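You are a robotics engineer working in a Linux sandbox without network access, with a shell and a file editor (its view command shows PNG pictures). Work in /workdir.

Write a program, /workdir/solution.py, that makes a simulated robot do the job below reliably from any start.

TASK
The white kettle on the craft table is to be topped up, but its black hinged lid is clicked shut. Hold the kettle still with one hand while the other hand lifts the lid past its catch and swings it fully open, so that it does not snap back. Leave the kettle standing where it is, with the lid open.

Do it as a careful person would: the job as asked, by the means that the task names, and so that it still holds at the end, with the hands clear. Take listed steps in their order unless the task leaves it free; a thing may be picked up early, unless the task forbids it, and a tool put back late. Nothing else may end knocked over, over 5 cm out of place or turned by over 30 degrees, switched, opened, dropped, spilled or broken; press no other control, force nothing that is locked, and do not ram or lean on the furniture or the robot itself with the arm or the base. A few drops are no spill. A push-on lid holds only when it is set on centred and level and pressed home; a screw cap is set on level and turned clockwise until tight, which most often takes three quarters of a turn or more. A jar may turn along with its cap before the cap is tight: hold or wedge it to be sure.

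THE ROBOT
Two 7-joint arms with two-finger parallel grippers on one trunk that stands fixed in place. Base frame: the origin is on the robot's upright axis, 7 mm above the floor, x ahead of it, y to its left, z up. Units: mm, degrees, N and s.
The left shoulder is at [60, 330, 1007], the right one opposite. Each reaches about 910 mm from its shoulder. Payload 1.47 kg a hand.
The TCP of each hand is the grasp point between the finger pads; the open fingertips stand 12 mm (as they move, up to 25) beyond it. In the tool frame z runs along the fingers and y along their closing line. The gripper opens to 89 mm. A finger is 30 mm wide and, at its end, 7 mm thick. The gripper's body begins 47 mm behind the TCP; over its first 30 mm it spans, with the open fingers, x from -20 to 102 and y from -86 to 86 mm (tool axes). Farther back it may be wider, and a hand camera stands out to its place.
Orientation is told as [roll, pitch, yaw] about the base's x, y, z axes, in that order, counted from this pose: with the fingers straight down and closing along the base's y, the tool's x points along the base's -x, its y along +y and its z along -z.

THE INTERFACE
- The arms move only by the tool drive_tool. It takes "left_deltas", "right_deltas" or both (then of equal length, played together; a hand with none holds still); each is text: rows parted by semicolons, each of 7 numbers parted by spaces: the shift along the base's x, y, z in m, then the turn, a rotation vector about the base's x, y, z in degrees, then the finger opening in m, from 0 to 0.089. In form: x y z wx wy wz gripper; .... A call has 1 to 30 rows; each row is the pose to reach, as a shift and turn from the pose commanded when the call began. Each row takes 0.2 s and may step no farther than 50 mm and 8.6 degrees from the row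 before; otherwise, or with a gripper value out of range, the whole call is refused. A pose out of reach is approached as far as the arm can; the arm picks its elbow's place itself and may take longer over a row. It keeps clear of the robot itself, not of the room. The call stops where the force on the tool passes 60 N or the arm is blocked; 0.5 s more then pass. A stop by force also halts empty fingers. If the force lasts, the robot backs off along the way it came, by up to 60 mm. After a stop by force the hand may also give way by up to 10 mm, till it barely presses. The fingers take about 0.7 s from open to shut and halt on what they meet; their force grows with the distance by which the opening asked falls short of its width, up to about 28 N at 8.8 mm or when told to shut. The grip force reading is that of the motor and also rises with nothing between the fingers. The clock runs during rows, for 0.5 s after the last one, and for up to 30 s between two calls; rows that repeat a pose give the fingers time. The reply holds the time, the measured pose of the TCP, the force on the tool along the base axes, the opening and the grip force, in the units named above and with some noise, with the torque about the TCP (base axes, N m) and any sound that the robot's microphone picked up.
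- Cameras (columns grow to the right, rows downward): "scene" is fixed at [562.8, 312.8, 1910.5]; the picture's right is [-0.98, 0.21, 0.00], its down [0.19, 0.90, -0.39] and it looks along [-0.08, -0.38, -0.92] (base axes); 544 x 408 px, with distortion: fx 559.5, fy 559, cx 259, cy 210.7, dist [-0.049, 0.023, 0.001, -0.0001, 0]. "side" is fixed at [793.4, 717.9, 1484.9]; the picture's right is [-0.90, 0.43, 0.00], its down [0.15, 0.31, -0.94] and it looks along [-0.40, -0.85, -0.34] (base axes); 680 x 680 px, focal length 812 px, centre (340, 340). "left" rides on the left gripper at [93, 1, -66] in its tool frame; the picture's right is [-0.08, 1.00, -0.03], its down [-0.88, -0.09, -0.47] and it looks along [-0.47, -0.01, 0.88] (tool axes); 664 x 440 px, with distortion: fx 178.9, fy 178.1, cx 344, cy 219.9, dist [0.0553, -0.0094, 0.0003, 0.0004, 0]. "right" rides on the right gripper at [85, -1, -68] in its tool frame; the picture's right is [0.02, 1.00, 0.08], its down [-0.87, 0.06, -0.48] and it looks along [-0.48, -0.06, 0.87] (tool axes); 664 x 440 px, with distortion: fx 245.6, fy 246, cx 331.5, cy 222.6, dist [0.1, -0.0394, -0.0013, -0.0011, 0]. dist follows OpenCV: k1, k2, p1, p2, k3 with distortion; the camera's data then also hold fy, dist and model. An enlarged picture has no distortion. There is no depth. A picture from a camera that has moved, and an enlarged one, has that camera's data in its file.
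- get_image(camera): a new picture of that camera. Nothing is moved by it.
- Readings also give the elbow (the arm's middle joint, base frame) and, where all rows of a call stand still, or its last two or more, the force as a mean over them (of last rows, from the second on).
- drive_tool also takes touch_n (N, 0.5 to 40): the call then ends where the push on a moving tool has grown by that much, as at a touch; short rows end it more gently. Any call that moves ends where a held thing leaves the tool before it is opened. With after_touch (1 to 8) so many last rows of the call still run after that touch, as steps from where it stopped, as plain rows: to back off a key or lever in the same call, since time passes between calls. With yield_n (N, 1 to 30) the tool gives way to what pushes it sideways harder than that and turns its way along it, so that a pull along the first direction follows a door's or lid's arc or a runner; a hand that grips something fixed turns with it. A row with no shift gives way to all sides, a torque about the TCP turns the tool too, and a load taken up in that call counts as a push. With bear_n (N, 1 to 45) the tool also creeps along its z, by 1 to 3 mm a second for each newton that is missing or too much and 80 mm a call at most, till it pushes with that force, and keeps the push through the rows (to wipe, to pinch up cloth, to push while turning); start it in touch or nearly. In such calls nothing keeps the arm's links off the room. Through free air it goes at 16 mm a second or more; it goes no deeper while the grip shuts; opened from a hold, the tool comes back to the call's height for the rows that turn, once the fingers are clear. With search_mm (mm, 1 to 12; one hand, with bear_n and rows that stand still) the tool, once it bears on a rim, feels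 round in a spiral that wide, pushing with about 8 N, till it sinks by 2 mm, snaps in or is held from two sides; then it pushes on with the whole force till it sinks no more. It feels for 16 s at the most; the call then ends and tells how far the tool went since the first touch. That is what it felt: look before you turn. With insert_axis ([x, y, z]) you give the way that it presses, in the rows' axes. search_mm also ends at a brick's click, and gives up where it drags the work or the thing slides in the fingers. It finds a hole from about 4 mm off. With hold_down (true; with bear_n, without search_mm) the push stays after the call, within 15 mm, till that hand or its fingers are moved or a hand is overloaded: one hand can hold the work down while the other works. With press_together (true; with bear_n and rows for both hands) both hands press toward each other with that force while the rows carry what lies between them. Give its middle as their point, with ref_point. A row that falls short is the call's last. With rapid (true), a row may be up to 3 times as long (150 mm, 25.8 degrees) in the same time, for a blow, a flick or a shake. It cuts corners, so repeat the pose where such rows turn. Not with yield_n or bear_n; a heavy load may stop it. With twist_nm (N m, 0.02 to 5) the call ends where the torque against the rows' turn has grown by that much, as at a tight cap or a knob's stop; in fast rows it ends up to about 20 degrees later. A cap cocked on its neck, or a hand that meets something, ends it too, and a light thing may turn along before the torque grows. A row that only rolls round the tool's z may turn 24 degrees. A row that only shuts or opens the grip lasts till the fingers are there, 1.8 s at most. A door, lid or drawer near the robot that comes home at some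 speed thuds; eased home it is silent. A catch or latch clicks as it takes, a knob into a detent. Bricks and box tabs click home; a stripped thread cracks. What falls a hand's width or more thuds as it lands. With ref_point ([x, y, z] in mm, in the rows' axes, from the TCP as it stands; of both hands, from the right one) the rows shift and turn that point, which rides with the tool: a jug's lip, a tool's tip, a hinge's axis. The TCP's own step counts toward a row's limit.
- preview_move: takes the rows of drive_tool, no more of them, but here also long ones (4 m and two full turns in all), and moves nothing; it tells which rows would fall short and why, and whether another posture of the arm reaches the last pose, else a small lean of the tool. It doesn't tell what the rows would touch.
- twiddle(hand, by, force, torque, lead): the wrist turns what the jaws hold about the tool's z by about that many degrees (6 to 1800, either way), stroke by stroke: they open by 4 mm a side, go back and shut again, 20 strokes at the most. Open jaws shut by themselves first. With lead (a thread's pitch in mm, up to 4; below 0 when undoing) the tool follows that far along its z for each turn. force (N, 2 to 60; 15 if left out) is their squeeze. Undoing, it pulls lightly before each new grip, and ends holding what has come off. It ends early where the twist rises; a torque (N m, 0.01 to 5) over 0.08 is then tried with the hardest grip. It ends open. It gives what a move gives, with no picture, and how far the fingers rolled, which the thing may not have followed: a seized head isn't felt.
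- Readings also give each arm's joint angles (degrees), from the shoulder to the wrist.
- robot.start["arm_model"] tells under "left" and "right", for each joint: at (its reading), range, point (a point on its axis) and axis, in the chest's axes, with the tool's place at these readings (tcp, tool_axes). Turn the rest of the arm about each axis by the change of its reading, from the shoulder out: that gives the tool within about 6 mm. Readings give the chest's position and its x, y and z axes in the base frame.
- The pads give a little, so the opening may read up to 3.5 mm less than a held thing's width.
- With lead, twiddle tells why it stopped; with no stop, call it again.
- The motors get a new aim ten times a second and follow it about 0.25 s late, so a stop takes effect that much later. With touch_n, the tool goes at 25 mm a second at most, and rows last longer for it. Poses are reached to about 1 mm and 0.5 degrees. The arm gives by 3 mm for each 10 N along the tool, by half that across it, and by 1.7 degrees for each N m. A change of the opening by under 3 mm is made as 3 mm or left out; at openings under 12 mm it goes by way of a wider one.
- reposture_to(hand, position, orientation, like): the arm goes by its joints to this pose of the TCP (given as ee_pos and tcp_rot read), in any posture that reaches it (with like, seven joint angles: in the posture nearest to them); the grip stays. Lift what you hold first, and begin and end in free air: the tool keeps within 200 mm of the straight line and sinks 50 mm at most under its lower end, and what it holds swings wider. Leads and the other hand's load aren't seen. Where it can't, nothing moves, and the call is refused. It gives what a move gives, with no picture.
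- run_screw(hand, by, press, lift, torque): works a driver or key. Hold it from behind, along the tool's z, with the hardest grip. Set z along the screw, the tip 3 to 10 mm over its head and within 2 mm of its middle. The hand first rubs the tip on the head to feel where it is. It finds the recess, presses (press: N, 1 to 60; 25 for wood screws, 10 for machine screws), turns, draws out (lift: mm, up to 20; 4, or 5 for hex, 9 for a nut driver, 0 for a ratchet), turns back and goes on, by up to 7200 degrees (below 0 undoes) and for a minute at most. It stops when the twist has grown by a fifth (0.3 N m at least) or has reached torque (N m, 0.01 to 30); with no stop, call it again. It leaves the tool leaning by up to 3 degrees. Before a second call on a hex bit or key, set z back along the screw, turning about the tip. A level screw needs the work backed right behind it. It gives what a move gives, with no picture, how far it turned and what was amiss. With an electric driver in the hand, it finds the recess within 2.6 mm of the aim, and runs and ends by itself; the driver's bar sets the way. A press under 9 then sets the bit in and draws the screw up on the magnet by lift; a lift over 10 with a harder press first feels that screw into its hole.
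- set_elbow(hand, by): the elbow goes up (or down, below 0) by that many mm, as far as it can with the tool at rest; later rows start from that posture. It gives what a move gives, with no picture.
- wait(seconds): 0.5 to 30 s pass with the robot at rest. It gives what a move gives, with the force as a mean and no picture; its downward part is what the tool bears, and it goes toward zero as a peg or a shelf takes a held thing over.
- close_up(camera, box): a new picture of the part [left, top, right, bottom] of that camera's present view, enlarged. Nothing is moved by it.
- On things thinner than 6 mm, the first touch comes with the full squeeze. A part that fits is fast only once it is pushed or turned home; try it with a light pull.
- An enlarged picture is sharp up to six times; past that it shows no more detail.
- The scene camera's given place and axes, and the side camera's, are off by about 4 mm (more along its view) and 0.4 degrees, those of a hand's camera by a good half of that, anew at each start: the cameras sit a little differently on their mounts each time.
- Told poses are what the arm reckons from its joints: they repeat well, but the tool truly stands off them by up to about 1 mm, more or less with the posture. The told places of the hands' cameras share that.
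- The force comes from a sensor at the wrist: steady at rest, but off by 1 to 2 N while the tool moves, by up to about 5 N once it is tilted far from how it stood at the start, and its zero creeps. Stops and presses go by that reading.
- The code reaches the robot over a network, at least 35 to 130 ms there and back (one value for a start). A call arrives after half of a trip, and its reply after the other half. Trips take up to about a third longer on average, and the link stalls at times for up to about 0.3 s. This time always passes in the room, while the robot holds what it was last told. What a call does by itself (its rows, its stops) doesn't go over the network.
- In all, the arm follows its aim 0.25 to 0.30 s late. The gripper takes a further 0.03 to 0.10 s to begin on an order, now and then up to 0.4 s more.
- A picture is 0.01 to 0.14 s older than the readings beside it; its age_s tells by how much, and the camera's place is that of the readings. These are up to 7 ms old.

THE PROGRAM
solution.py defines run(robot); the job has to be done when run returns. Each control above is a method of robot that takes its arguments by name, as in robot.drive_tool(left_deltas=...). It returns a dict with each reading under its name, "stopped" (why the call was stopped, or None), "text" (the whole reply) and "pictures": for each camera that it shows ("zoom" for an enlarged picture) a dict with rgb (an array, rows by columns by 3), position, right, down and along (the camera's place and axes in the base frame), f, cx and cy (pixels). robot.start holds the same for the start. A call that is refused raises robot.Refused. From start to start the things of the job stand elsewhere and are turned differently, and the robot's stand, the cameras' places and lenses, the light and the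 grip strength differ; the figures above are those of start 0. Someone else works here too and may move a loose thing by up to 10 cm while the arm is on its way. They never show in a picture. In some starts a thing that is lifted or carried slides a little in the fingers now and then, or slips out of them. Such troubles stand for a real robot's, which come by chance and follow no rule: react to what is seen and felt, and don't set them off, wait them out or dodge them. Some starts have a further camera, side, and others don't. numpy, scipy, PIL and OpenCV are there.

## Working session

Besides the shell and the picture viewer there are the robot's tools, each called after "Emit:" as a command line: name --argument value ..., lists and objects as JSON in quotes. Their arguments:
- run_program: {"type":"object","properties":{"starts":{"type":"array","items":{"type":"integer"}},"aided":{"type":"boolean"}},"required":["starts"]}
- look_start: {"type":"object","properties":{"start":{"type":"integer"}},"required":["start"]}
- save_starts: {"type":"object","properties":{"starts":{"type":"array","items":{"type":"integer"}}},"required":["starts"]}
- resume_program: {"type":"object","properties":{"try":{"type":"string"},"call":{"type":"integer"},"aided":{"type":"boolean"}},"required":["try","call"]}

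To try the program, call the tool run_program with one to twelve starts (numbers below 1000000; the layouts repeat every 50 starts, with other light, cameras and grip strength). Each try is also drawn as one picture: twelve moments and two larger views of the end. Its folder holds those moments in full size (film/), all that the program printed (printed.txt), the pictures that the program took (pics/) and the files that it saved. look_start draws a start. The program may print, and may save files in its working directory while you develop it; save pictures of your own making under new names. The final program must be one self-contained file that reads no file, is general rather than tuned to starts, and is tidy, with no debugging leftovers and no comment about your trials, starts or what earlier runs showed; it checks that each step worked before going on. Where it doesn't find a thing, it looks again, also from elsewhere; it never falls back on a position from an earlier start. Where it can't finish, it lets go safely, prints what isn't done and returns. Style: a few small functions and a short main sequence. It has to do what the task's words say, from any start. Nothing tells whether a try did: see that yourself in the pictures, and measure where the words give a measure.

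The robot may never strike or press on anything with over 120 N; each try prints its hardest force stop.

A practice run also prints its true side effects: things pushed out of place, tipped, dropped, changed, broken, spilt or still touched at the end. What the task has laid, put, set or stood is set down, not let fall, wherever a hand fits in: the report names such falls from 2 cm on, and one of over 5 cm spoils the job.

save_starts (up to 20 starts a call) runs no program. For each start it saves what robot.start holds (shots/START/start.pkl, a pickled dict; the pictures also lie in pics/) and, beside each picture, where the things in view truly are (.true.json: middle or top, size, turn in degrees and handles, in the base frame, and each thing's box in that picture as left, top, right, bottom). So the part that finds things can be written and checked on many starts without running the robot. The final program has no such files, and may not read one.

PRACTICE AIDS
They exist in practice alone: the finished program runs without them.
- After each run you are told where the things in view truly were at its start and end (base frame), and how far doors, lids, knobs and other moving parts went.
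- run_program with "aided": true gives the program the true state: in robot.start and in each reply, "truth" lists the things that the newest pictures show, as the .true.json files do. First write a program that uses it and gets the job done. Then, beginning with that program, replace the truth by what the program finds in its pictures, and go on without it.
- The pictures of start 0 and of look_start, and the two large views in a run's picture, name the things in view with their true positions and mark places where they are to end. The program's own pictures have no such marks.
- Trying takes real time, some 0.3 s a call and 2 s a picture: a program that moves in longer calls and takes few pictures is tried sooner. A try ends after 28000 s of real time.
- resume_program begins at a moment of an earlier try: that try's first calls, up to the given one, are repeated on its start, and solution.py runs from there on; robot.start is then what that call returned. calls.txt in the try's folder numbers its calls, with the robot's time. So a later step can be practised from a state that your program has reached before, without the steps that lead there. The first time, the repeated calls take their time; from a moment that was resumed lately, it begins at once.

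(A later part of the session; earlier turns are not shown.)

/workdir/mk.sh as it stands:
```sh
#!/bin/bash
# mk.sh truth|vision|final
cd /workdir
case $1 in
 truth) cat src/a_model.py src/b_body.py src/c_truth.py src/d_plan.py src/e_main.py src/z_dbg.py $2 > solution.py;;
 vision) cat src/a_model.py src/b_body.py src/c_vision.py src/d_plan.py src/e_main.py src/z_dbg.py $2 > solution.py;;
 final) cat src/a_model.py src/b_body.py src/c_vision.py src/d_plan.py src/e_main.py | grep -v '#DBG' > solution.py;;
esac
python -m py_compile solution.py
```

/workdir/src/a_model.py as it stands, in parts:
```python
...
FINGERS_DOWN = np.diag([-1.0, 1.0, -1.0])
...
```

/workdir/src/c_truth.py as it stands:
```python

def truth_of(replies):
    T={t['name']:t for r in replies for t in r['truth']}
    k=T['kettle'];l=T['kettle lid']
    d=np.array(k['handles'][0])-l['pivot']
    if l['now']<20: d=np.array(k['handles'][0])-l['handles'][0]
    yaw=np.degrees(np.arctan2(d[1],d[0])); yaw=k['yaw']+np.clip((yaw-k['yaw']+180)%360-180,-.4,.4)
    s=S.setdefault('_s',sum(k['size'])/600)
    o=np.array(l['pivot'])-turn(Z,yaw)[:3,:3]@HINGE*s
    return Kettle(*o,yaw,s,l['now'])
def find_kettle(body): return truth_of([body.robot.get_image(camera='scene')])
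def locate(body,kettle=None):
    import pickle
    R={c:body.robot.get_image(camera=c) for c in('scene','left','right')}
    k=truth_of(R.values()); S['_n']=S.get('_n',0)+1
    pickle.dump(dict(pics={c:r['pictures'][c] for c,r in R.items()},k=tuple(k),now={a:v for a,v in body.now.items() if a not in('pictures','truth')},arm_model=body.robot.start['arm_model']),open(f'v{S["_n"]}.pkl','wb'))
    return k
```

```bash
cd /workdir && cat src/a_model.py src/b_body.py src/z_dbg.py dev/t3.py
```

```text
"""Open the kettle: one hand holds it while the other swings the lid up by its knob.

Lengths are in mm, angles in degrees, forces in N. A pose is a 4 x 4 matrix.
The kettle's own axes: origin under the body, x toward the handle, z up.
"""
from collections import namedtuple
from contextlib import contextmanager
from copy import copy
from itertools import product

import cv2
import numpy as np
from scipy.ndimage import map_coordinates
from scipy.spatial.distance import cdist
from scipy.spatial.transform import Rotation

X, Y, Z = np.eye(3)
HANDS = ("left", "right")
FINGERS_DOWN = np.diag([-1.0, 1.0, -1.0])

# The kettle's shape at scale 1, in its own axes.
HINGE = np.array([64.7, 0, 209])
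KNOB = np.array([-13.5, 0, 233.8])
BAR = np.array([132, 0, 108])
LIP = np.array([-84, 0, 206])
SWITCH = np.array([57, -99, 23])
HANDLE = np.array([[60, 0, 187], [102, 0, 191], [119, 0, 184.5], [128, 0, 166],
                   [133.5, 0, 73], [127, 0, 57], [114, 0, 48.5], [80, 0, 41.5]])
HANDLE_RADIUS = 11.3
LID_OPEN = 82

KNOB_IN_TOOL = np.array([-5.5, 0, 14])
KNOB_OPENING, LIP_OPENING, BAR_OPENING = 50, 36, 76
BAR_SKEW = 36  # A grip this far askew jams the handle's bar between the edges of the pads.

# Balls that cover the gripper behind its fingertips: x, y, z, radius, and growth of y with the opening.
GRIPPER = np.array([[0, 9, -12, 14, 0.5], [0, -9, -12, 14, -0.5], [0, 38, -50, 18, 0.36], [0, -38, -50, 18, -0.36],
                    [0, 25, -105, 40, 0], [0, -25, -105, 40, 0], [-42, 0, -100, 26, 0], [50, 0, -105, 22, 0],
                    [85, 0, -78, 28, 0], [0, 0, -170, 48, 0], [0, 0, -240, 52, 0]])
RADII = np.r_[GRIPPER[:, 3], [65] * 8]  # The gripper's, five along the forearm, three along the upper arm.


class Trouble(Exception):
    """A step did not work."""


class Moved(Trouble):
    """The kettle is no longer where it was seen."""


class Slipped(Trouble):
    """The knob has left the fingers."""


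# ---------------------------------------------------------------- geometry

def norm(vectors):
    return np.linalg.norm(vectors, axis=-1)


def unit(vectors):
    return vectors / norm(vectors)[..., None]


def along_line(corners, spacing=9):
    """Evenly spaced points on a polyline, and its direction at each."""
    run = np.r_[0, np.cumsum(norm(np.diff(corners, axis=0)))]
    marks = np.linspace(0, run[-1], round(run[-1] / spacing) + 1)
    points = np.transpose([np.interp(marks, run, values) for values in corners.T])
    return (points[1:] + points[:-1]) / 2, unit(np.diff(points, axis=0))


def arc(radius, height, span=180):
    angles = np.radians(np.linspace(-span, span, 60))
    return np.c_[radius * np.cos(angles), radius * np.sin(angles), np.full(60, height)]


def body_radius(height):
    return 85 - 0.108 * height


def shift(offset):
    offset = np.asarray(offset, float)
    pose = np.tile(np.eye(4), offset.shape[:-1] + (1, 1))
    pose[..., :3, 3] = offset
    return pose


def turn(axis, angle, about=np.zeros(3)):
    vectors = np.multiply.outer(angle, axis)
    pose = shift(np.zeros(vectors.shape))
    matrices = Rotation.from_rotvec(vectors.reshape(-1, 3), degrees=True).as_matrix()
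    pose[..., :3, :3] = matrices.reshape(vectors.shape + (3,))
    pose[..., :3, 3] = about - pose[..., :3, :3] @ about
    return pose


def apply(pose, points):
    return points @ pose[..., :3, :3].swapaxes(-1, -2) + pose[..., None, :3, 3]


def step_between(start, end):
    """Shift and rotation vector, in the base's axes, from one pose to another."""
    turned = Rotation.from_matrix(end[..., :3, :3] @ start[..., :3, :3].swapaxes(-1, -2))
    return end[..., :3, 3] - start[..., :3, 3], turned.as_rotvec(degrees=True)


def pointing(heading, dip):
    """A tool that points along a heading and dips below level, its camera on top."""
    return turn(Z, heading) @ turn(Y, np.add(dip, 90)) @ turn(Z, 180)


def gaps_between(balls, other_balls):
    """The gap from each ball of an arm, in any number of postures, to the other arm."""
    return (cdist(balls.reshape(-1, 3), other_balls) - RADII).min(1).reshape(balls.shape[:-1]) - RADII


class Kettle(namedtuple("Kettle", "x y z yaw scale lid")):
    @property
    def frame(self):
        return shift(self[:3]) @ turn(Z, self.yaw)

    @property
    def axes(self):
        return self.frame[:3, :3]

    @property
    def is_open(self):
        return self.lid > LID_OPEN - 4.5

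    def shifted(self, offset):
        return Kettle(*(offset + self[:3]), *self[3:])

    def place(self, points):
        return apply(self.frame, np.asarray(points) * self.scale)

    def own(self, points):
        return (points - self[:3]) @ self.axes / self.scale

    def distance(self, points):
        """How far points lie outside the kettle and its table; below 0 they are inside."""
        def outside(*faces):
            return norm(np.clip(np.stack(faces, -1), 0, None)) + np.minimum(np.max(faces, 0), 0)

        points = self.own(points)
        x, y, z = np.moveaxis(points, -1, 0)
        on_lid = apply(turn(Y, -self.lid, HINGE), points)
        return self.scale * np.min([
            z - 8, outside(np.hypot(x, y) - body_radius(z), z - 206),
            outside(0.707 * (abs(y) - x + LIP[0]), abs(z - 200) - 6, x + 45),
            outside(norm(on_lid[..., :2]) - 62, abs(on_lid[..., 2] - 209) - 5, -45 - on_lid[..., 0]),
            cdist(points.reshape(-1, 3), along_line(HANDLE)[0]).min(1).reshape(z.shape) - HANDLE_RADIUS,
            outside(norm((points - SWITCH)[..., :2]) - 35, z - SWITCH[2] - 20)], 0)


# ---------------------------------------------------------------- the robot

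class Arm:
    """Kinematics and strength of one arm; joint angles come as rows of seven."""
    TORQUE_LIMITS = np.array([49, 49, 28.5, 28.5, 28.5, 19, 19])
    ELBOW_UP = np.array([0, 0, 0, 90, 0, 30, 0.0])

    def __init__(self, model, chest):
        self.at, self.axes = np.array(model["at"]), unit(np.array(model["axis"]))
        self.low, self.high = np.array(model["range"]).T
        self.points = np.add(model["point"], chest)
        self.tool = shift(np.add(model["tcp"], chest))
        self.tool[:3, :3] = np.transpose(model["tool_axes"])

    def forward(self, joints):
        """The tool's pose, and a point on and the direction of each joint's axis."""
        moved, points, axes = np.eye(4), [], []
        for point, axis, angle in zip(self.points, self.axes, (joints - self.at).T):
            moved = moved @ turn(axis, angle, point)
            points.append(moved[:, :3, :3] @ point + moved[:, :3, 3])
            axes.append(moved[:, :3, :3] @ axis)
        return moved @ self.tool, np.stack(points, 1), np.stack(axes, 1)

    @staticmethod
    def slopes(tool, points, axes):
        return np.concatenate([np.cross(axes, tool[:, None, :3, 3] - points) / 300, axes], 2)

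    def solve(self, poses, joints=ELBOW_UP):
        """Joint angles for the poses, and a strain that is 0 well within the arm's range."""
        joints = np.broadcast_to(joints, (len(poses), 7))
        for _ in range(25):
            tool, points, axes = self.forward(joints)
            offset, vector = step_between(tool, poses)
            error = np.c_[offset / 300, np.radians(vector)]
            slopes = self.slopes(tool, points, axes)
            damped = slopes.swapaxes(1, 2) @ slopes + 0.003 * np.eye(6)
            change = np.degrees(slopes @ np.linalg.solve(damped, error[..., None]))[..., 0]
            change /= np.maximum(1, np.abs(change).max(1, keepdims=True) / 20)
            joints = np.clip(joints + change, self.low + 10, self.high - 10)
        stretched, folded = 45 - joints[:, 3], joints[:, 3] - 125
        bent_back, bent_in = -45 - joints[:, 5], joints[:, 5] - 125
        strain = np.clip([stretched, folded, 2 * bent_back, bent_in], 0, None).sum(0)
        return joints, strain + 3000 * norm(error)

    def balls(self, joints, opening):
        """The centres of the balls that cover the gripper and the arm."""
        tool, points, _ = self.forward(joints)
        gripper = GRIPPER[:, :3] + np.multiply.outer(opening, np.outer(GRIPPER[:, 4], Y))
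        forearm = np.linspace(points[:, 4], points[:, 3], 5, axis=1)
        upper_arm = np.linspace(points[:, 1], points[:, 2], 3, axis=1)
        return np.concatenate([apply(tool, gripper), forearm, upper_arm], 1)

    def strength(self, joints, way):
        """How hard the tool can pull this way before a motor is at its limit."""
        tool, points, axes = self.forward(joints)
        tip, back = tool[:, :3, 3], -tool[:, :3, 2]
        shoulder, upper_arm, elbow, wrist = points.swapaxes(0, 1)[1:5]

        def levers(point, direction=Z):
            return np.cross(axes, point[:, None] - points) @ direction / 1000

        links = [(18.3, 0.56 * shoulder + 0.44 * upper_arm), (16.1, elbow),
                 (17, 0.65 * elbow + 0.35 * wrist), (13, 0.07 * elbow + 0.93 * wrist),
                 (13, tip + 214 * back), (9.8, tip + 100 * back)]
        own = sum(weight * levers(centre) * (np.arange(7) <= last)
                  for last, (weight, centre) in enumerate(links, 1))
        spare = self.TORQUE_LIMITS - own * np.sign(levers(tip, way))
        return (spare / (abs(levers(tip, way)) + 1e-6)).min(1)

    def swivel(self, joints, side):
        """Postures, one after another, that swing the elbow to one side with the tool at rest."""
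        pose = self.forward(joints[None])[0]
        postures = [joints]
        for _ in range(24):
            tool, points, axes = self.forward(joints[None])
            shoulder, _, elbow, wrist = points[0, 1:5]
            if elbow[2] < shoulder[2] + 90 and len(postures) > 8:
                break
            free = np.linalg.svd(self.slopes(tool, points, axes)[0])[0][:, -1]
            elbow_speed = free[:3] @ np.cross(axes[0, :3], elbow - points[0, :3])
            free *= side * np.sign(elbow_speed @ np.cross(wrist - shoulder, elbow - shoulder))
            joints = self.solve(pose, joints + 10 * free)[0][0]
            postures.append(joints)
        return np.array(postures)


def as_rows(steps, opening):
    rows = [np.r_[offset / 1000, vector, opening / 1000] for offset, vector in steps]
    return ";".join(" ".join(f"{value:.5f}" for value in row) for row in rows)


class Body:
    """The robot, with its last readings and the pose that each hand was last sent to."""

    def __init__(self, robot):
        self.robot, self.now = robot, robot.start
        self.arms = {hand: Arm(self.now["arm_model"][hand], self.now["chest position"]) for hand in HANDS}
        self.sent = {hand: self.pose(hand) for hand in HANDS}
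        self.home = {hand: (self.pose(hand), self.joints(hand)) for hand in HANDS}
        self.opening = dict.fromkeys(HANDS, KNOB_OPENING)
        self.idle_load = dict.fromkeys(HANDS, 0)

    def pose(self, hand):
        pose = shift(self.now[f"{hand}_ee_pos"])
        pose[:3, :3] = Rotation.from_euler("xyz", self.now[f"{hand}_tcp_rot"], degrees=True).as_matrix() @ FINGERS_DOWN
        return pose

    def joints(self, hand):
        return np.array(self.now[f"{hand}_joint angles"])

    def width(self, hand):
        return self.now[f"{hand}_width"]

    def balls(self, hand):
        return self.arms[hand].balls(self.joints(hand)[None], self.width(hand))[0]

    def load(self, hand):
        return np.array([self.now[f"{hand}_contact_force"], self.now[f"{hand}_ft_torque"]])

    def force(self, hand):
        """The force that a hand exerts on what it grips."""
        return (self.idle_load[hand] - self.load(hand))[0]

    def moment(self, hand, about):
        """The moment, in N mm, that a hand exerts about a point of what it grips."""
        force, torque = self.idle_load[hand] - self.load(hand)
        return np.cross(self.pose(hand)[:3, 3] - about, force) + 1000 * torque

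    def miss(self, hand, goal):
        return norm(step_between(self.pose(hand), goal)[0])

    def can_follow(self, hand, route):
        rows = as_rows([step_between(self.pose(hand), pose) for pose in route], self.opening[hand])
        S['pv'] = S.get('pv', 0) + 1  #DBG
        return "fall short" not in self.robot.preview_move(**{f"{hand}_deltas": rows})["text"]

    def move(self, goals, rest=0, stride=20, **options):
        """Move hands straight to their goal poses; tell whether they went all the way."""
        steps = {hand: step_between(self.pose(hand) if self.opening[hand] else self.sent[hand], goal)
                 for hand, goal in goals.items()}
        longest = max(max(norm(offset) / stride, norm(vector) / 6) for offset, vector in steps.values())
        count = min(28, 1 + int(longest))
        parts = np.r_[np.arange(1, count + 1) / count, np.ones(rest)]
        for hand, (offset, vector) in steps.items():
            options[f"{hand}_deltas"] = as_rows([(offset * part, vector * part) for part in parts], self.opening[hand])
        self.now = self.robot.drive_tool(**options)
        arrived = not self.now["stopped"] and "out of reach" not in self.now["text"]
        self.sent.update(goals if arrived else {hand: self.pose(hand) for hand in goals})
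        dbg(self, goals)  #DBG
        return arrived

    def go(self, goals):
        """Move through free air."""
        if not self.move(goals) and max(self.miss(*goal) for goal in goals.items()) > 20:
            raise Trouble("an arm could not get where it had to")

    def set_fingers(self, hand, opening):
        if not opening:
            self.idle_load[hand] = self.load(hand)
        self.opening[hand] = opening
        self.now = self.robot.drive_tool(**{f"{hand}_deltas": f"0 0 0 0 0 0 {opening / 1000}"})

    def ease(self, *hands):
        """Let gripping hands give way until they hardly push."""
        for _ in range(6):
            if max(norm(self.force(hand)) for hand in hands) < 2.5:
                break
            self.move({hand: shift(-0.4 * self.force(hand)) @ self.sent[hand] for hand in hands}, rest=2)

    def take_posture(self, hand, pose, joints):
        angles = Rotation.from_matrix(pose[:3, :3] @ FINGERS_DOWN).as_euler("xyz", degrees=True)
        try:
            self.now = self.robot.reposture_to(hand=hand, position=pose[:3, 3].tolist(),
                                               orientation=angles.tolist(), like=joints.tolist())
        except self.robot.Refused:
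            log('refused', hand, joints.astype(int))  #DBG
            return False
        log('posture', hand, joints.astype(int), self.joints(hand).astype(int), self.now['stopped'] or '')  #DBG
        return not self.now["stopped"]

    def go_home(self):
        """Raise the hands well above the kettle, then take them back to where they began."""
        self.move({hand: shift(max(0, pose[2, 3] + 30 - self.pose(hand)[2, 3]) * Z) @ self.pose(hand)
                   for hand, (pose, _) in self.home.items()})
        for hand in [hand for hand in HANDS if not self.take_posture(hand, *self.home[hand])]:
            if not self.take_posture(hand, *self.home[hand]):
                self.go({hand: self.home[hand][0]})

    def brace(self, hand, other, pose, way):
        """Swing the elbow aside, to where the arm's motors best share a pull this way at this pose."""
        arm, here, options = self.arms[hand], self.pose(hand), []
        for side in (-1, 1):
            postures = arm.swivel(self.joints(hand), side)
            joints, strain = arm.solve(np.array([pose] * len(postures)), postures)
            gap = gaps_between(arm.balls(postures, KNOB_OPENING), self.balls(other))[:, len(GRIPPER):].min(1)
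            trouble = np.maximum.accumulate(0.3 * strain + np.clip(30 - gap, 0, None))
            merit = np.minimum(arm.strength(joints, way), 42) - trouble - 0.1 * np.arange(len(postures))
            options.append((merit.max(), postures[merit.argmax():0:-3][::-1]))
            log('side', side, arm.strength(joints, way).astype(int), gap.astype(int)[-1], merit.argmax())  #DBG
        for joints in max(options, key=lambda option: option[0])[1]:
            if not self.take_posture(hand, here, joints):
                break


S={}; LOG=[]
np.set_printoptions(precision=1,suppress=True,linewidth=200,legacy='1.25')
def log(*a): LOG.append(' '.join(str(x) for x in a))
def dbg(b,goals):
    r=b.now
    log('   raw',r['t'],*[f"{h[0]} {b.pose(h)[:3,3]} goal {g[2,3]:.1f} F {np.array(r[h+'_contact_force'])} T {np.array(r[h+'_ft_torque'])*10}" for h,g in goals.items()],'STOP' if r['stopped'] else '')
    extra=[l for l in r['text'].split('\n') if not l.startswith(('t:','left_','right_','chest','left joints','right joints'))]
    if (extra or r['stopped']) and ('reach' in r['text'] or r['stopped'] and 'as much as' not in r['text']):
        log('  !!',r['t'],{h:(round(b.miss(h,g),1),b.joints(h).astype(int).tolist()) for h,g in goals.items()},*extra); S['!!']=S.get('!!',0)+1
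def done():
    open('log.txt','w').write('\n'.join(LOG)+'\n')
    print({k:v for k,v in S.items() if k[0]!='_'})
def dbg_views(body):
    import pickle
    P={c:body.robot.get_image(camera=c)['pictures'][c] for c in CAMERAS}; S['_n']=S.get('_n',0)+1
    pickle.dump(dict(pics=P,now={a:v for a,v in body.now.items() if a not in('pictures','truth')},arm_model=body.robot.start['arm_model']),open(f'u{S["_n"]}.pkl','wb'))
    return [View(P[c],body) for c in CAMERAS]
FORCE=lambda h,f,l:(f==5)&(l==-5)
```

```bash
cd /workdir && cat src/c_vision.py; ls runs | tail -20
```

```text
# ---------------------------------------------------------------- seeing

CAMERAS = ("scene", *HANDS)
# Variances of the kettle's values and of each camera's shift and turn: at first, and added between two looks.
UNKNOWN = np.diag(np.r_[0, 0, 30, 0, 0.05, 0, 4, 4, 7, [0.4] * 3, ([2.2] * 3 + [0.22] * 3) * 2] ** 2)
FREEDOM = np.diag(np.r_[30, 30, 0.3, 15, 0, 10, [0] * 18] ** 2)
SPOUT = np.array([[-84, 2, 207], [-59, 23, 205]])
LID_RIM = arc(61.7, 208.7, 135)[np.r_[:60, 0]]
Edges = namedtuple("Edges", "points normals parts offsets contrasts pixel")
Sighting = namedtuple("Sighting", "kettle errors covariance shares")


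class View:
    """A picture that can be read at points in space, except where an arm is in the way."""

    def __init__(self, picture, body):
        self.position, self.focal = np.array(picture["position"]), picture["f"]
        self.axes = np.array([picture["right"], picture["down"], picture["along"]])
        self.lens = np.array([[self.focal, 0, picture["cx"]], [0, picture.get("fy", self.focal), picture["cy"]], Z])
        rgb = cv2.GaussianBlur(picture["rgb"].astype(np.float32), (0, 0), 0.6)
        red, green, blue = np.log(rgb / (rgb.mean((0, 1)) + 1) + 0.15).transpose(2, 0, 1)
        layers = np.dstack([(red + green) / 2, 2 * blue - red, np.ones_like(red)])
        layers = cv2.undistort(layers, self.lens, np.array(picture.get("dist", [0.0] * 5)))
        self.layers = layers.transpose(2, 0, 1)[:2]  # Brightness, and whiteness against the brown table.
        rows, columns = np.indices(red.shape)
        rays = unit(np.dstack([columns, rows, np.ones_like(rows)]) @ np.linalg.inv(self.lens @ self.axes).T)
        self.reach = np.where(layers[..., 2] > 0.99, 1e6, 0)
        for hand in HANDS:
            fingertips = apply(body.pose(hand), np.outer([-0.5, 0.5], Y) * (body.width(hand) + 8) + 10 * Z)
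            for centre, radius in zip(np.r_[fingertips, body.balls(hand)] - self.position, np.r_[19, 19, RADII + 6]):
                if norm(centre) > radius:
                    covered = rays @ centre > np.sqrt(centre @ centre - radius ** 2)
                    self.reach[covered] = np.minimum(self.reach[covered], norm(centre) - radius)

    def corrected(self, error):
        """This view with its camera shifted along and turned about its own axes."""
        view = copy(self)
        view.position = self.position + error[:3] @ self.axes
        view.axes = turn(error[3:], -1)[:3, :3] @ self.axes
        return view

    def read(self, points, layer=0):
        rays = points - self.position
        columns, rows, depth = np.moveaxis(rays @ (self.lens @ self.axes).T, -1, 0)
        pixels = np.array([rows, columns]) / np.maximum(depth, 1e-3)
        values = map_coordinates(self.layers, [layer + 0 * depth, *pixels], order=1)
        return np.where(norm(rays) < map_coordinates(self.reach, pixels, order=0), values, np.nan)


def outline(kettle, view):
    """The kettle's edges that show in a view: points, normals toward the lighter side, and the part each is on."""
    def line(corners, side=1):
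        points, tangents = along_line(corners)
        normals = np.cross(tangents, unit(eye - points))
        normals *= side * np.where(np.sum(normals * (points - points.mean(0)), 1) < 0, -1, 1)[:, None]
        broadside = norm(normals) > 0.45
        return points[broadside], unit(normals[broadside])

    eye, lid = kettle.own(view.position), turn(Y, kettle.lid, HINGE)
    middles, across = (np.tile(values, (2, 1)) for values in line(HANDLE))
    across[:len(across) // 2] *= -1
    spread = np.degrees(np.arccos(np.clip(body_radius(eye[2]) / norm(eye[:2]), -1, 0.9)))
    foot = apply(turn(Z, np.degrees(np.arctan2(eye[1], eye[0]))), arc(body_radius(16) - 1, 16, spread))
    left, right = ([unit(end * (X + Y)) * body_radius(z) + z * Z for z in (25, 190)] for end in foot[[0, -1]])
    rim = arc(59, 205.5, 138) if kettle.lid > 10 else arc(62.3, 207.5, 138)
    parts = {"mouth": line(np.vstack([SPOUT * [1, -1, 1], rim, SPOUT[::-1]])),
             "handle": (middles + HANDLE_RADIUS * across, across),
             "body": line(np.vstack([left[::-1], foot, right]), -1)}
    if kettle.lid > 10:
        parts["lid"] = line(apply(lid, LID_RIM))
    points, normals = (np.concatenate(values) for values in zip(*parts.values()))
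    names = np.repeat(list(parts), [len(part[0]) for part in parts.values()])
    rays = unit(eye - points)
    to_lid = np.clip((HINGE - points) @ lid[:3, 2] / (rays @ lid[:3, 2] + 1e-9), 2, 300)
    sight = kettle.place([points + rays * way for way in (to_lid[:, None], *np.geomspace(2, 200, 20))])
    points, normals = kettle.place(points), normals @ kettle.axes.T
    shown = (kettle.distance(sight).min(0) > -2) & np.isfinite(view.read(points))
    return points[shown], normals[shown], names[shown]


def match_edges(kettle, view, span):
    """For each point of the outline, the picture's clearest edge within this span along its normal."""
    points, normals, parts = outline(kettle, view)
    pixel = np.maximum(norm(points - view.position) / view.focal, 0.7)
    across = np.linspace(-1, 1, 31)[:, None]
    offsets = across * np.maximum(span, 2.5 * pixel)
    dark, light = (view.read(points + (offsets + side * pixel)[..., None] * normals, parts == "body") for side in (-1, 1))
    contrasts = np.nan_to_num(light - dark) * (1 - 0.4 * across ** 2)
    return Edges(points, normals, parts, offsets[contrasts.argmax(0), range(len(points))], contrasts.max(0), pixel)


def support(kettle, views, span):
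    """For each part, the share of its outline that has an edge of the pictures near it."""
    edges = Edges(*(np.concatenate(values) for values in zip(*(match_edges(kettle, view, span) for view in views))))
    found = np.clip(edges.contrasts / 0.2, 0, 1) ** 2 * (abs(edges.offsets) < edges.pixel + span / 2 - 2)
    return {part: found[edges.parts == part].sum() / (np.sum(edges.parts == part) + 5)
            for part in ("mouth", "handle", "body", "lid")}


def likeness(shares):
    return (shares["mouth"] + shares["handle"] + shares["body"]) / 3


def edge_equations(kettle, view, which, span):
    """How the outline moves with the kettle's values and the view's errors, how far it should, and how surely."""
    edges = match_edges(kettle, view, span)
    arms, on_lid = edges.points - kettle[:3], (edges.parts == "lid")[:, None]
    motions = [np.radians(np.cross(Z, arms)), arms / kettle.scale,
               np.radians(np.cross(kettle.axes[:, 1], edges.points - kettle.place([HINGE]))) * on_lid]
    levers = np.radians(np.cross(edges.points - view.position, edges.normals))
    by_camera = -np.c_[edges.normals @ view.axes.T, levers @ view.axes.T]
    slopes = np.c_[edges.normals, np.sum(edges.normals * motions, 2).T, np.kron(which, by_camera)]
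    return slopes, edges.offsets, (np.clip(edges.contrasts / 0.3, 0, 1) / (1 + edges.pixel)) ** 2


def fit(kettle, errors, covariance, views, spans=(20, 14, 10, 7, 5, 4, 3)):
    """Move the model onto the edges in all views, and refine the cameras' errors along with it."""
    known, state = np.r_[kettle, errors.ravel()], np.r_[kettle, errors.ravel()]
    stiffness = np.linalg.inv(covariance + FREEDOM)
    for span in spans:
        equations = [edge_equations(kettle, view.corrected(error), which, span)
                     for view, error, which in zip(views, errors, np.eye(3))]
        slopes, offsets, weights = (np.concatenate(values) for values in zip(*equations))
        change = np.zeros(len(state))
        for tolerance in np.geomspace(span, 0.8 + span / 10, 8):
            weighed = slopes.T * weights / (1 + ((offsets - slopes @ change) / tolerance) ** 2) ** 1.5
            change = np.linalg.solve(weighed @ slopes + stiffness, weighed @ offsets - stiffness @ (state - known))
        state += change
        kettle, errors = Kettle(*state[:6]), state[6:].reshape(3, 6)
    shares = support(kettle, list(map(View.corrected, views, errors)), 6)
    return Sighting(kettle, errors, np.linalg.inv(weighed @ slopes + stiffness), shares)


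def dark_discs(views, count):
    """The places within the arms' reach that look most like a dark, level disc of the lid's size."""
    places = np.mgrid[350:1000:11, -550:550:11, 900:1230:15].reshape(3, -1).T
    scores = np.zeros(len(places))
    for view, way in product(views, arc(1, 0)[::5]):
        scores += np.nan_to_num(np.clip(view.read(places + 74 * way) - view.read(places + 44 * way), -0.6, 0.6))
    for _ in range(count):
        yield places[scores.argmax()]
        scores[norm((places - places[scores.argmax()]) * [1, 1, 0.6]) < 45] = -np.inf


def search(views):
    """Fit the kettle at each place where it might stand."""
    for place in dark_discs(views, 10):
        guesses = [Kettle(*(place - 0.95 * HINGE * Z), yaw, 0.95, 0) for yaw in range(0, 360, 10)]
        guess = max(guesses, key=lambda kettle: likeness(support(kettle, views, 20)))
        yield fit(guess, np.zeros((3, 6)), UNKNOWN, views)


class Eyes:
    """Finds and follows the kettle, and learns on the way how each camera sits on its mount."""

    def __init__(self, body):
        self.body, self.last = body, None

    def views(self):
        return dbg_views(self.body)  #DBG
        return [View(self.body.robot.get_image(camera=name)["pictures"][name], self.body) for name in CAMERAS]

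    def settle(self, sighting, views, least):
        """Fit the kettle with its lid down and with it up; keep the better fit if it is good enough."""
        down, up = (fit(sighting.kettle._replace(lid=angle), sighting.errors, sighting.covariance, views)
                    for angle in (0, LID_OPEN))
        best = up if up.shares["lid"] + up.shares["mouth"] > down.shares["mouth"] + 0.25 else down
        log('seen', np.array(best.kettle), best.kettle.scale, *[np.array(list(s.shares.values())) * 100 for s in (down, up)])  #DBG
        S.setdefault('see', []).append(round(100 * likeness(best.shares)))  #DBG
        if likeness(best.shares) < least:
            return None
        self.last = best
        return best.kettle

    def find(self):
        views = self.views()
        best = max(search(views), key=lambda sighting: likeness(sighting.shares))
        return self.settle(best._replace(errors=np.zeros((3, 6)), covariance=UNKNOWN), views, 0.66)

    def confirm(self):
        """Look again, and make sure that the kettle still stands about where it did."""
        before, seen = self.last.kettle, self.settle(self.last, self.views(), 0.45)
        if not seen or norm(seen.place([LIP, BAR]) - before.place([LIP, BAR])).max() > 20:
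            raise Moved("the kettle is no longer seen where it stood")
        return seen
030_start6
031_start51
031_start53
031_start54
031_start57
031_start58
031_start59
031_start60
031_start63
031_start64
031_start71
031_start75
031_start76
032_start53
032_start64
033_start50
033_start53
033_start66
033_start69
033_start70
```

```bash
cd /workdir && ls runs/033_start53 runs/033_start53/film | head -50; cat runs/033_start53/printed.txt; grep -v '^   raw' runs/033_start53/log.txt | head -70
```

```text
runs/033_start53:
calls.txt
film
film.png
log.txt
pics
printed.txt
solution.py
u1.pkl
u10.pkl
u11.pkl
u12.pkl
u13.pkl
u14.pkl
u15.pkl
u16.pkl
u17.pkl
u18.pkl
u19.pkl
u2.pkl
u20.pkl
u21.pkl
u22.pkl
u23.pkl
u24.pkl
u25.pkl
u26.pkl
u27.pkl
u28.pkl
u29.pkl
u3.pkl
u30.pkl
u31.pkl
u32.pkl
u33.pkl
u34.pkl
u35.pkl
u4.pkl
u5.pkl
u6.pkl
u7.pkl
u8.pkl
u9.pkl

runs/033_start53/film:
00_0s.png
01_61s.png
02_101s.png
03_175s.png
04_236s.png
This attempt failed: the lid is not fully open
This attempt failed: the lid is not fully open
This attempt failed: the lid is not fully open
This attempt failed: the lid is not fully open
This attempt failed: the lid is not fully open
Not done: the kettle's lid was not seen to be fully open.
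{'see': [84, 84, 78, 77, 83, 84, 85, 85, 82, 80, 78, 76, 79, 81, 85, 83, 77, 76, 83, 83, 85, 85, 85, 82, 78, 81, 84, 84, 85, 85, 80, 77, 81, 85, 83], 'pv': 10, 'plan': ['l[-20 30 90][105  5 -5]c97', 'l[-20 20 -90][105  5 -5]c180', 'l[10 40 90][105  5 -5]c294', 'l[-20 30 -90][105  5 -5]c377', 'l[-20 20 90][105  5 -5]c490'], 'w': [10.8, 22.4, 22.4, 22.4, 8.4, 22.4, 22.4, 22.4, 12.3, 22.4, 22.4, 22.4, 10.8, 22.4, 22.4, 22.4, 8.4, 22.4, 22.4, 22.4], 'touch': -2.3, 'str': 42, 'tau': 0.61, 'stop': 78, 'lid': 0.0}
seen [ 696.7 -143.5  837.7  321.1    0.9    0. ] 0.9067195982030055 [82.9 78.1 90.   0. ] [81.1 66.  90.2 14.9]
posture left [ 11  14   0  89  63  62 -90] [ 13  14  -3  88  63  63 -90] 
posture right [  7  -8 -23 114  60  65 -96] [  9  -7 -25 114  60  65 -96] 
seen [ 701.5 -146.   829.8  320.6    0.9    0. ] 0.9132443740520453 [81.2 82.2 89.8  0. ] [45.5 79.1 89.7  9.1]
seen [ 702.2 -145.2  827.6  320.8    0.9    0. ] 0.9123418510424987 [82.5 64.7 88.1  0. ] [37.  72.4 87.3 11.3]
grip left 10.8 25.8 [-0.2 -1.1  1.8]
seen [ 702.3 -144.5  827.4  320.5    0.9    0. ] 0.9116096973899203 [81.2 66.7 84.3  0. ] [29.9 72.4 86.3  8.5]
side -1 [27 28 29 30 32 35 39 44 46 38 33 28 25 23 21] 140 7
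side 1 [27 26 26 26 25 25 25 25 25 26 26 27 29 31 33 35 29 24 21 19 17 16 15] 207 15
posture right [  17   19  -27  110  102   79 -126] [  14   18  -23  110  101   78 -127] 
posture right [  35   24  -49  110  108   86 -125] [  33   23  -46  110  107   85 -125] 
posture right [  49   34  -68  111  117   97 -121] [  46   32  -64  111  115   94 -122] 
grip right 22.4 25.9 [-0.1 -3.6 -1.6]
 u [ 0.7 -0.2  2.2] 0.0 [0.6 0. ] [2.1 2.1 2.5] ang 0.1 push 3.6 H [-1.3 -1.8] [-0.7  0.3] [-0.  -1.1 -1.4] 22.4 10.3
 u [ 0.6 -1.2  4.5] 0.0 [0.5 0.1] [2.9 1.8 7. ] ang 0.2 push 8.2 H [-2.1 -3.7] [-1.   0.1] [-2.3 -0.6 -4.9] 22.4 10.3
 u [ 0.4 -2.   5.8] 0.0 [1.6 5.8] [ 0.9 -1.2  5.7] ang 4.6 push 0.5 H [-2.2 -4.8] [-1.6  0.2] [-3.  -0.3 -6.6] 22.4 10.3
 u [ 1.4 -1.4  8.8] 0.0 [2.3 6.7] [ 0.3 -0.9  7.2] ang 5.4 push 0.7 H [-2.3 -6.1] [-1.1  0.1] [-1.7 -0.2 -7.3] 22.4 10.3
 u [ 3.  -1.  11.8] 0.0 [ 3.3 10.5] [ 0.5 -1.   6.4] ang 8.3 push 0.3 H [-3.2 -7.9] [-1.5 -0. ] [ -2.6   0.  -10.2] 22.4 10.3
 s 13 0.1 [-1.4 -2.6 -6.1] [0. 0. 0.] [ 1.8 -0.8 -3. ] 22.4
 s 25 -0.1 [ 0.  -2.3 -4.5] [0. 0. 0.] [ 0.8 -0.3 -2.7] 22.4
 s 37 -0.4 [-0.8 -2.9 -4.5] [0. 0. 0.] [ 2.1 -0.3 -3.4] 22.4
 s 49 -0.5 [ 0.6 -2.1 -4. ] [0. 0. 0.] [ 4.  -0.5 -3.5] 22.4
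 s 61 -0.7 [ 0.1 -2.1 -3.9] [0. 0. 0.] [ 4.5 -0.9 -4.3] 22.4
 s 74 -0.8 [ 0.1 -1.1 -3. ] [0. 0. 0.] [ 3.9 -0.8 -3.7] 22.4
 s 76 -1.1 [ 1.7 -2.6 -4.1] [0. 0. 0.] [ 4.6 -1.2 -3.9] 22.4
 s 78 -0.9 [ 0.7 -2.9 -4.6] [0. 0. 0.] [ 5.7 -1.3 -4.3] 22.4
 s 80 6.0 [ 3.8  1.4 -0.1] [0. 0. 0.] [ 2.9 -0.3 -3.9] 22.4
seen [ 702.9 -144.7  826.9  319.9    0.9    0. ] 0.9096973537766109 [82.1 78.6 89.2  0. ] [37.3 80.3 88.1  6.1]
side -1 [38 43 47 39 33 28 25 23 21 21] 137 1
side 1 [38 34 32 30 29 28 27 26 26 25 25 25 25 25 25 26 26 27 29 31 33 35 28 24 21] 209 0
posture right [  48   34  -67  111  117   96 -121] [  46   30  -63  111  114   93 -122] 
grip right 22.4 26.1 [-0.  -4.8 -1.1]
 u [1.6 0.1 2.2] 0.0 [-0.2 -0.1] [3.3 1.9 3.5] ang -0.1 push 0.8 H [-1.8 -1.7] [-1.2 -0.2] [-3.9 -1.1 -1.3] 22.4 9.9
 u [ 1.  -0.7  4. ] 0.0 [0.5 1.4] [ 0.4 -0.9  7.3] ang 1.1 push 0.8 H [-0.9 -3.6] [-1.2 -0.1] [-0.2 -0.6 -4.8] 22.4 9.9
 u [ 2.  -0.3  5.2] 0.0 [1.8 4.4] [ 0.6 -0.4  5.9] ang 3.6 push 0.9 H [-1.9 -4.8] [-1.1 -0.2] [-1.7 -0.4 -5.1] 22.4 9.9
 u [ 3.1 -0.1  8.2] 0.0 [2.6 6.8] [ 0.8 -0.4  6.3] ang 5.6 push 0.5 H [-2.6 -6.8] [-1.2 -0.3] [-3.  -0.5 -7.9] 22.4 9.9
 u [ 4.4  0.  11.2] 0.0 [ 3.9 10.3] [ 1.  -0.4  6.1] ang 8.4 push 0.7 H [-2.9 -8.3] [-1.3 -0.3] [-3.9  0.3 -9.6] 22.0 9.9
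 s 13 0.6 [-2.4 -3.6 -4.9] [0. 0. 0.] [ 4.4 -0.5 -2.9] 22.0
 s 25 0.3 [-3.3 -3.3 -5.8] [0. 0. 0.] [ 4.5  0.  -2.8] 22.4
 s 37 0.0 [-2.7 -3.2 -5.4] [ 0.1 -0.1 -0.1] [ 4.6  0.5 -3.4] 22.4
 s 49 0.3 [-2.6 -2.5 -4.5] [ 0.1 -0.1 -0.1] [ 4.6  0.6 -3.5] 22.4
 s 61 0.1 [-3.1 -2.  -4. ] [ 0.1 -0.1 -0.1] [ 4.3  0.1 -3.5] 22.4
 s 74 -0.3 [-2.9 -1.4 -4.2] [ 0.1 -0.1 -0.1] [ 4.3  0.1 -4. ] 22.4
 s 76 -0.4 [-3.8 -2.2 -5.5] [ 0.1 -0.1 -0.1] [ 5.   0.1 -4. ] 22.4
 s 78 3.9 [-2.6 -0.7 -2.7] [ 0.1 -0.  -0.4] [ 2.8  0.4 -3.2] 22.4
seen [ 702.3 -144.3  826.7  320.3    0.9    0. ] 0.9092893554124805 [81.6 81.7 88.4  0. ] [34.2 86.6 87.8  9.5]
side -1 [39 44 45 38 32 28 25 23 21] 140 1
side 1 [39 35 32 30 29 28 27 26 26 26 25 25 25 25 25 26 26 27 29 31 33 35 29 24 21] 211 0
posture right [  48   35  -68  111  118   97 -121] [  46   32  -64  111  115   95 -122] 
grip right 22.4 25.3 [-0.4 -3.2 -1.6]
 u [ 1.2 -0.3  2.5] 0.0 [0.9 0.2] [1.8 1.  4. ] ang 0.4 push 0.4 H [-1.6 -1.6] [-2. -0.] [-0.  -0.1 -0.1] 22.4 9.7
 u [ 1.2 -0.7  4. ] 0.0 [0.5 1.1] [ 1.4 -0.8  6.3] ang 0.9 push 0.4 H [-2.5 -4.1] [-2.6 -0.2] [-3.   0.9 -3.8] 22.4 9.7
 u [ 1.7 -0.4  5.7] 0.0 [2.2 4.3] [ 1.8 -0.7  5.9] ang 3.7 push 0.8 H [-2.3 -5.7] [-2.2 -0.2] [ 0.5 -0.5 -6.5] 22.4 9.7
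 u [ 2.3 -0.1  8.7] 0.0 [2.6 7.4] [0.9 0.6 6. ] ang 6.0 push 0.7 H [-3.9 -7. ] [-2.7 -0.3] [-3.9  0.4 -7. ] 22.4 9.7
 s 11 0.6 [-1.8 -0.4 -2.6] [0. 0. 0.] [ 2.2  0.2 -3. ] 22.4
 s 23 0.3 [-1.8 -2.4 -3.5] [0. 0. 0.] [ 2.4  0.2 -3. ] 22.4
 s 35 0.5 [-3.8 -2.6 -3.6] [0. 0. 0.] [ 4.8  0.8 -4.5] 22.4
 s 47 0.4 [-2.2 -1.9 -3.1] [ 0.1 -0.1 -0.2] [ 4.4  0.2 -3.8] 22.4
 s 59 0.2 [-3.3 -1.5 -3. ] [ 0.1 -0.1 -0.2] [ 4.   0.5 -3.9] 22.4
 s 74 0.2 [-1.5 -0.8 -2.9] [ 0.2 -0.1 -0.4] [ 3.5  0.  -4. ] 22.4
 s 76 -0.1 [-2.1 -0.8 -3.3] [ 0.2 -0.1 -0.4] [ 3.6  0.4 -4.1] 22.4
 s 78 3.0 [-1.4 -0.3 -2.1] [ 0.2 -0.1 -0.4] [ 3.   0.5 -3.7] 22.4
seen [ 702.2 -144.5  826.6  320.1    0.9    0. ] 0.9091016053379571 [82.5 82.9 88.9  0. ] [35.7 86.4 88.9  7.4]
posture left [  31   -1    8   75    0  106 -140] [   6   -1   32   74    0  106 -140] 
posture right [  50  -22   -8   72   -4  129 -139] [  51  -22   -8   73   -4  128 -139] 
seen [ 695.4 -142.7  836.4  320.9    0.9    0. ] 0.9083410123400334 [88.7 77.9 87.8  0. ] [74.8 62.  84.8  9.5]
posture left [ 11  14   0  89  63  62 -90] [  9  14   1  89  63  62 -90] 
posture right [  8  -8 -23 114  60  65 -96] [  9  -8 -24 114  60  65 -96] 
seen [ 700.5 -145.7  829.1  320.4    0.9    0. ] 0.9138312994726513 [79.8 77.2 89.4  0. ] [33.7 80.  89.7  8.6]
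seen [ 702.3 -145.1  827.9  320.6    0.9    0. ] 0.9141960116354608 [83.7 64.5 91.2  0. ] [37.5 62.5 91.2  7.1]
```

```bash
cd /workdir && sed -n 1,75p runs/033_start53/calls.txt | cut -c1-170; grep -n -A6 '^ s 80' runs/033_start53/log.txt | head -12
```

```text
1 0.1 s get_image
2 0.1 s get_image
3 0.2 s get_image
4 7.3 s reposture_to
5 9.3 s reposture_to
6 9.4 s get_image
7 9.4 s get_image
8 9.5 s get_image
9 16.7 s preview_move
10 16.8 s preview_move
11 20.3 s drive_tool
12 21.7 s drive_tool
13 21.7 s get_image
14 21.7 s get_image
15 21.8 s get_image
16 28.3 s drive_tool
17 29.4 s drive_tool
18 29.5 s get_image
19 29.5 s get_image
20 29.6 s get_image
21 31.0 s drive_tool
22 32.2 s reposture_to
23 33.4 s reposture_to
24 34.5 s reposture_to
25 37.7 s drive_tool
26 42.9 s drive_tool
27 44.1 s drive_tool
28 45.2 s drive_tool
29 46.4 s drive_tool
30 47.1 s drive_tool
31 47.9 s drive_tool
32 48.6 s drive_tool
33 49.4 s drive_tool
34 50.2 s drive_tool
35 51.7 s drive_tool
36 53.3 s drive_tool
37 54.9 s drive_tool
38 56.4 s drive_tool
39 58.0 s drive_tool
40 59.5 s drive_tool
41 60.7 s drive_tool
42 61.9 s drive_tool
43 63.0 s drive_tool
44 63.9 s drive_tool
45 64.6 s drive_tool
46 65.6 s drive_tool
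47 66.5 s drive_tool
48 68.1 s drive_tool
49 68.2 s get_image
50 68.2 s get_image
51 68.2 s get_image
52 70.1 s drive_tool
53 71.7 s drive_tool
54 73.2 s drive_tool
55 74.4 s drive_tool
56 75.4 s reposture_to
57 78.6 s drive_tool
58 82.7 s drive_tool
59 83.9 s drive_tool
60 85.1 s drive_tool
61 86.2 s drive_tool
62 87.8 s drive_tool
63 88.5 s drive_tool
64 89.3 s drive_tool
65 90.0 s drive_tool
66 90.8 s drive_tool
67 92.3 s drive_tool
68 93.9 s drive_tool
69 95.5 s drive_tool
70 97.0 s drive_tool
71 98.6 s drive_tool
72 100.2 s drive_tool
73 101.3 s drive_tool
74 102.5 s drive_tool
75 103.2 s drive_tool
49: s 80 6.0 [ 3.8  1.4 -0.1] [0. 0. 0.] [ 2.9 -0.3 -3.9] 22.4
50-   raw 63.9 r [ 750.6 -201.4 1087.6] goal 1085.4 F [ 2.2 -0.8  2.8] T [-1.8  0.3 -1.6] 
51-   raw 64.6 l [ 639.8  -93.8 1021.4] goal 1021.2 F [-4.4  4.3  1.3] T [-5.6 -0.2  2.4] 
52-   raw 66.5 r [ 730.7 -222.6 1077.4] goal 1077.3 F [-0.3  0.4  0.6] T [ 0.1  1.2 -1. ] 
53-   raw 68.1 r [ 652.1 -274.6 1051.4] goal 1051.7 F [-0.5  0.4  0.7] T [ 0.   1.2 -0.9] 
54-seen [ 702.9 -144.7  826.9  319.9    0.9    0. ] 0.9096973537766109 [82.1 78.6 89.2  0. ] [37.3 80.3 88.1  6.1]
55-   raw 70.1 r [ 679.2 -254.6 1067.9] goal 1068.2 F [-0.8  0.6  0.6] T [ 0.1  1.1 -1.5] 
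```

```bash
cd /workdir && cat > dev/t4.py <<'EOF'

def run(robot):
    from PIL import Image
    print(robot.start['right_ee_pos'], robot.start['right_tcp_rot'], robot.start['right_width'])
    def snap(n):
        ims=[]
        for c in ('right','left'):
            r=robot.get_image(camera=c); ims.append(r['pictures'][c]['rgb'])
        print(n,[ (t.get('name'), {k:v for k,v in t.items() if 'join' in k or 'part' in k or 'mov' in k}) for t in r.get('truth',[]) if 'kettle' in str(t.get('name'))])
        return np.hstack(ims)
    P=np.eye(4); P[:3,:3]=Rotation.from_euler("xyz", robot.start["right_tcp_rot"], degrees=True).as_matrix() @ FINGERS_DOWN
    a=[snap(0)]
    r=robot.drive_tool(right_deltas="0 0 0 0 0 0 0.030;0 0 0 0 0 0 0.030;0 0 0 0 0 0 0.030"); print(r['right_width'],r['right_contact_force'], r['text'][-100:])
    a.append(snap(1))
    r=robot.drive_tool(right_deltas="0 0 0 0 0 0 0.050"); print(r['right_width'],r['right_contact_force'], r['text'][-100:])
    a.append(snap(2))
    Image.fromarray(np.vstack(a)).save('mine.png')
EOF
./mk.sh vision dev/t4.py && echo ok
```

```text
ok
```

Emit:
resume_program --try "033_start53" --call 45 --aided true

```text
start 53: the program ran to its end; ended at 67 s after 8 calls; force stops 0; side effects: kettle is still touched; kettle lid is still touched; picture: runs/034_start53/film.png
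truly, at the start (base frame, mm): kettle middle [726.0, -165.0, 920.0], turned -39.0 degrees; kettle lid middle [706.0, -148.0, 1016.0], turned to -0.0 degrees (shut 0.0, open 82.0)
truly, at the end (base frame, mm): kettle middle [726.0, -165.0, 920.0], turned -39.0 degrees; kettle lid middle [741.0, -177.0, 1071.0], turned to 80.1 degrees (shut 0.0, open 82.0); kettle switch middle [685.0, -251.0, 848.0], turned to 0.0 degrees (shut 0.0, open 14.0); dark blue felt squeegee middle [898.0, -238.0, 829.0], turned -92.0 degrees; round paint brush middle [969.0, -156.0, 834.0], turned -10.0 degrees; steel teaspoon middle [1045.0, -129.0, 895.0], turned -107.0 degrees; wide flat glue brush middle [913.0, 65.0, 833.0], turned 46.0 degrees; white tea mug middle [1066.0, -112.0, 883.0], turned -93.0 degrees; paint stir stick middle [1054.0, -63.0, 829.0], turned -102.0 degrees; heat tool switch middle [1056.0, -419.0, 881.0], slid to 0.0 (shut 0.0, open 9.0); craft heat tool middle [1034.0, -421.0, 852.0], turned -175.0 degrees
truly, parts that move: kettle lid turns from 0 (shut) to 82 (open) degrees: -0 at the start, -0 to 82 on the way, 80.1 at the end; kettle switch turns from 0 (shut) to 14 (open) degrees: 0 at the start, 0 to 0 on the way, 0 at the end; heat tool switch slides from 0 (shut) to 9 (open) mm: 0 at the start, 0 to 0 on the way, 0 at the end
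[750.5, -201.6, 1087.6] [-105.9, 10.8, 135.5] 22.4
0 [('kettle', {}), ('kettle lid', {'moves': 'turns'}), ('kettle switch', {'moves': 'turns'})]
30.4 [0.1, 0.2, 0.6] position: [0.1, -0.1, 1007.0]
chest axes: [[1.0, 0.0, 0.0], [0.0, 1.0, -0.0001], [0.0, 0.0001, 1.0]]
1 [('kettle', {}), ('kettle lid', {'moves': 'turns'}), ('kettle switch', {'moves': 'turns'})]
50.4 [-0.1, 0.1, 0.8] 
chest position: [0.1, -0.1, 1007.0]
chest axes: [[1.0, 0.0, 0.0], [0.0, 1.0, 0.0], [0.0, 0.0, 1.0]]
2 [('kettle', {}), ('kettle lid', {'moves': 'turns'}), ('kettle switch', {'moves': 'turns'})]
```

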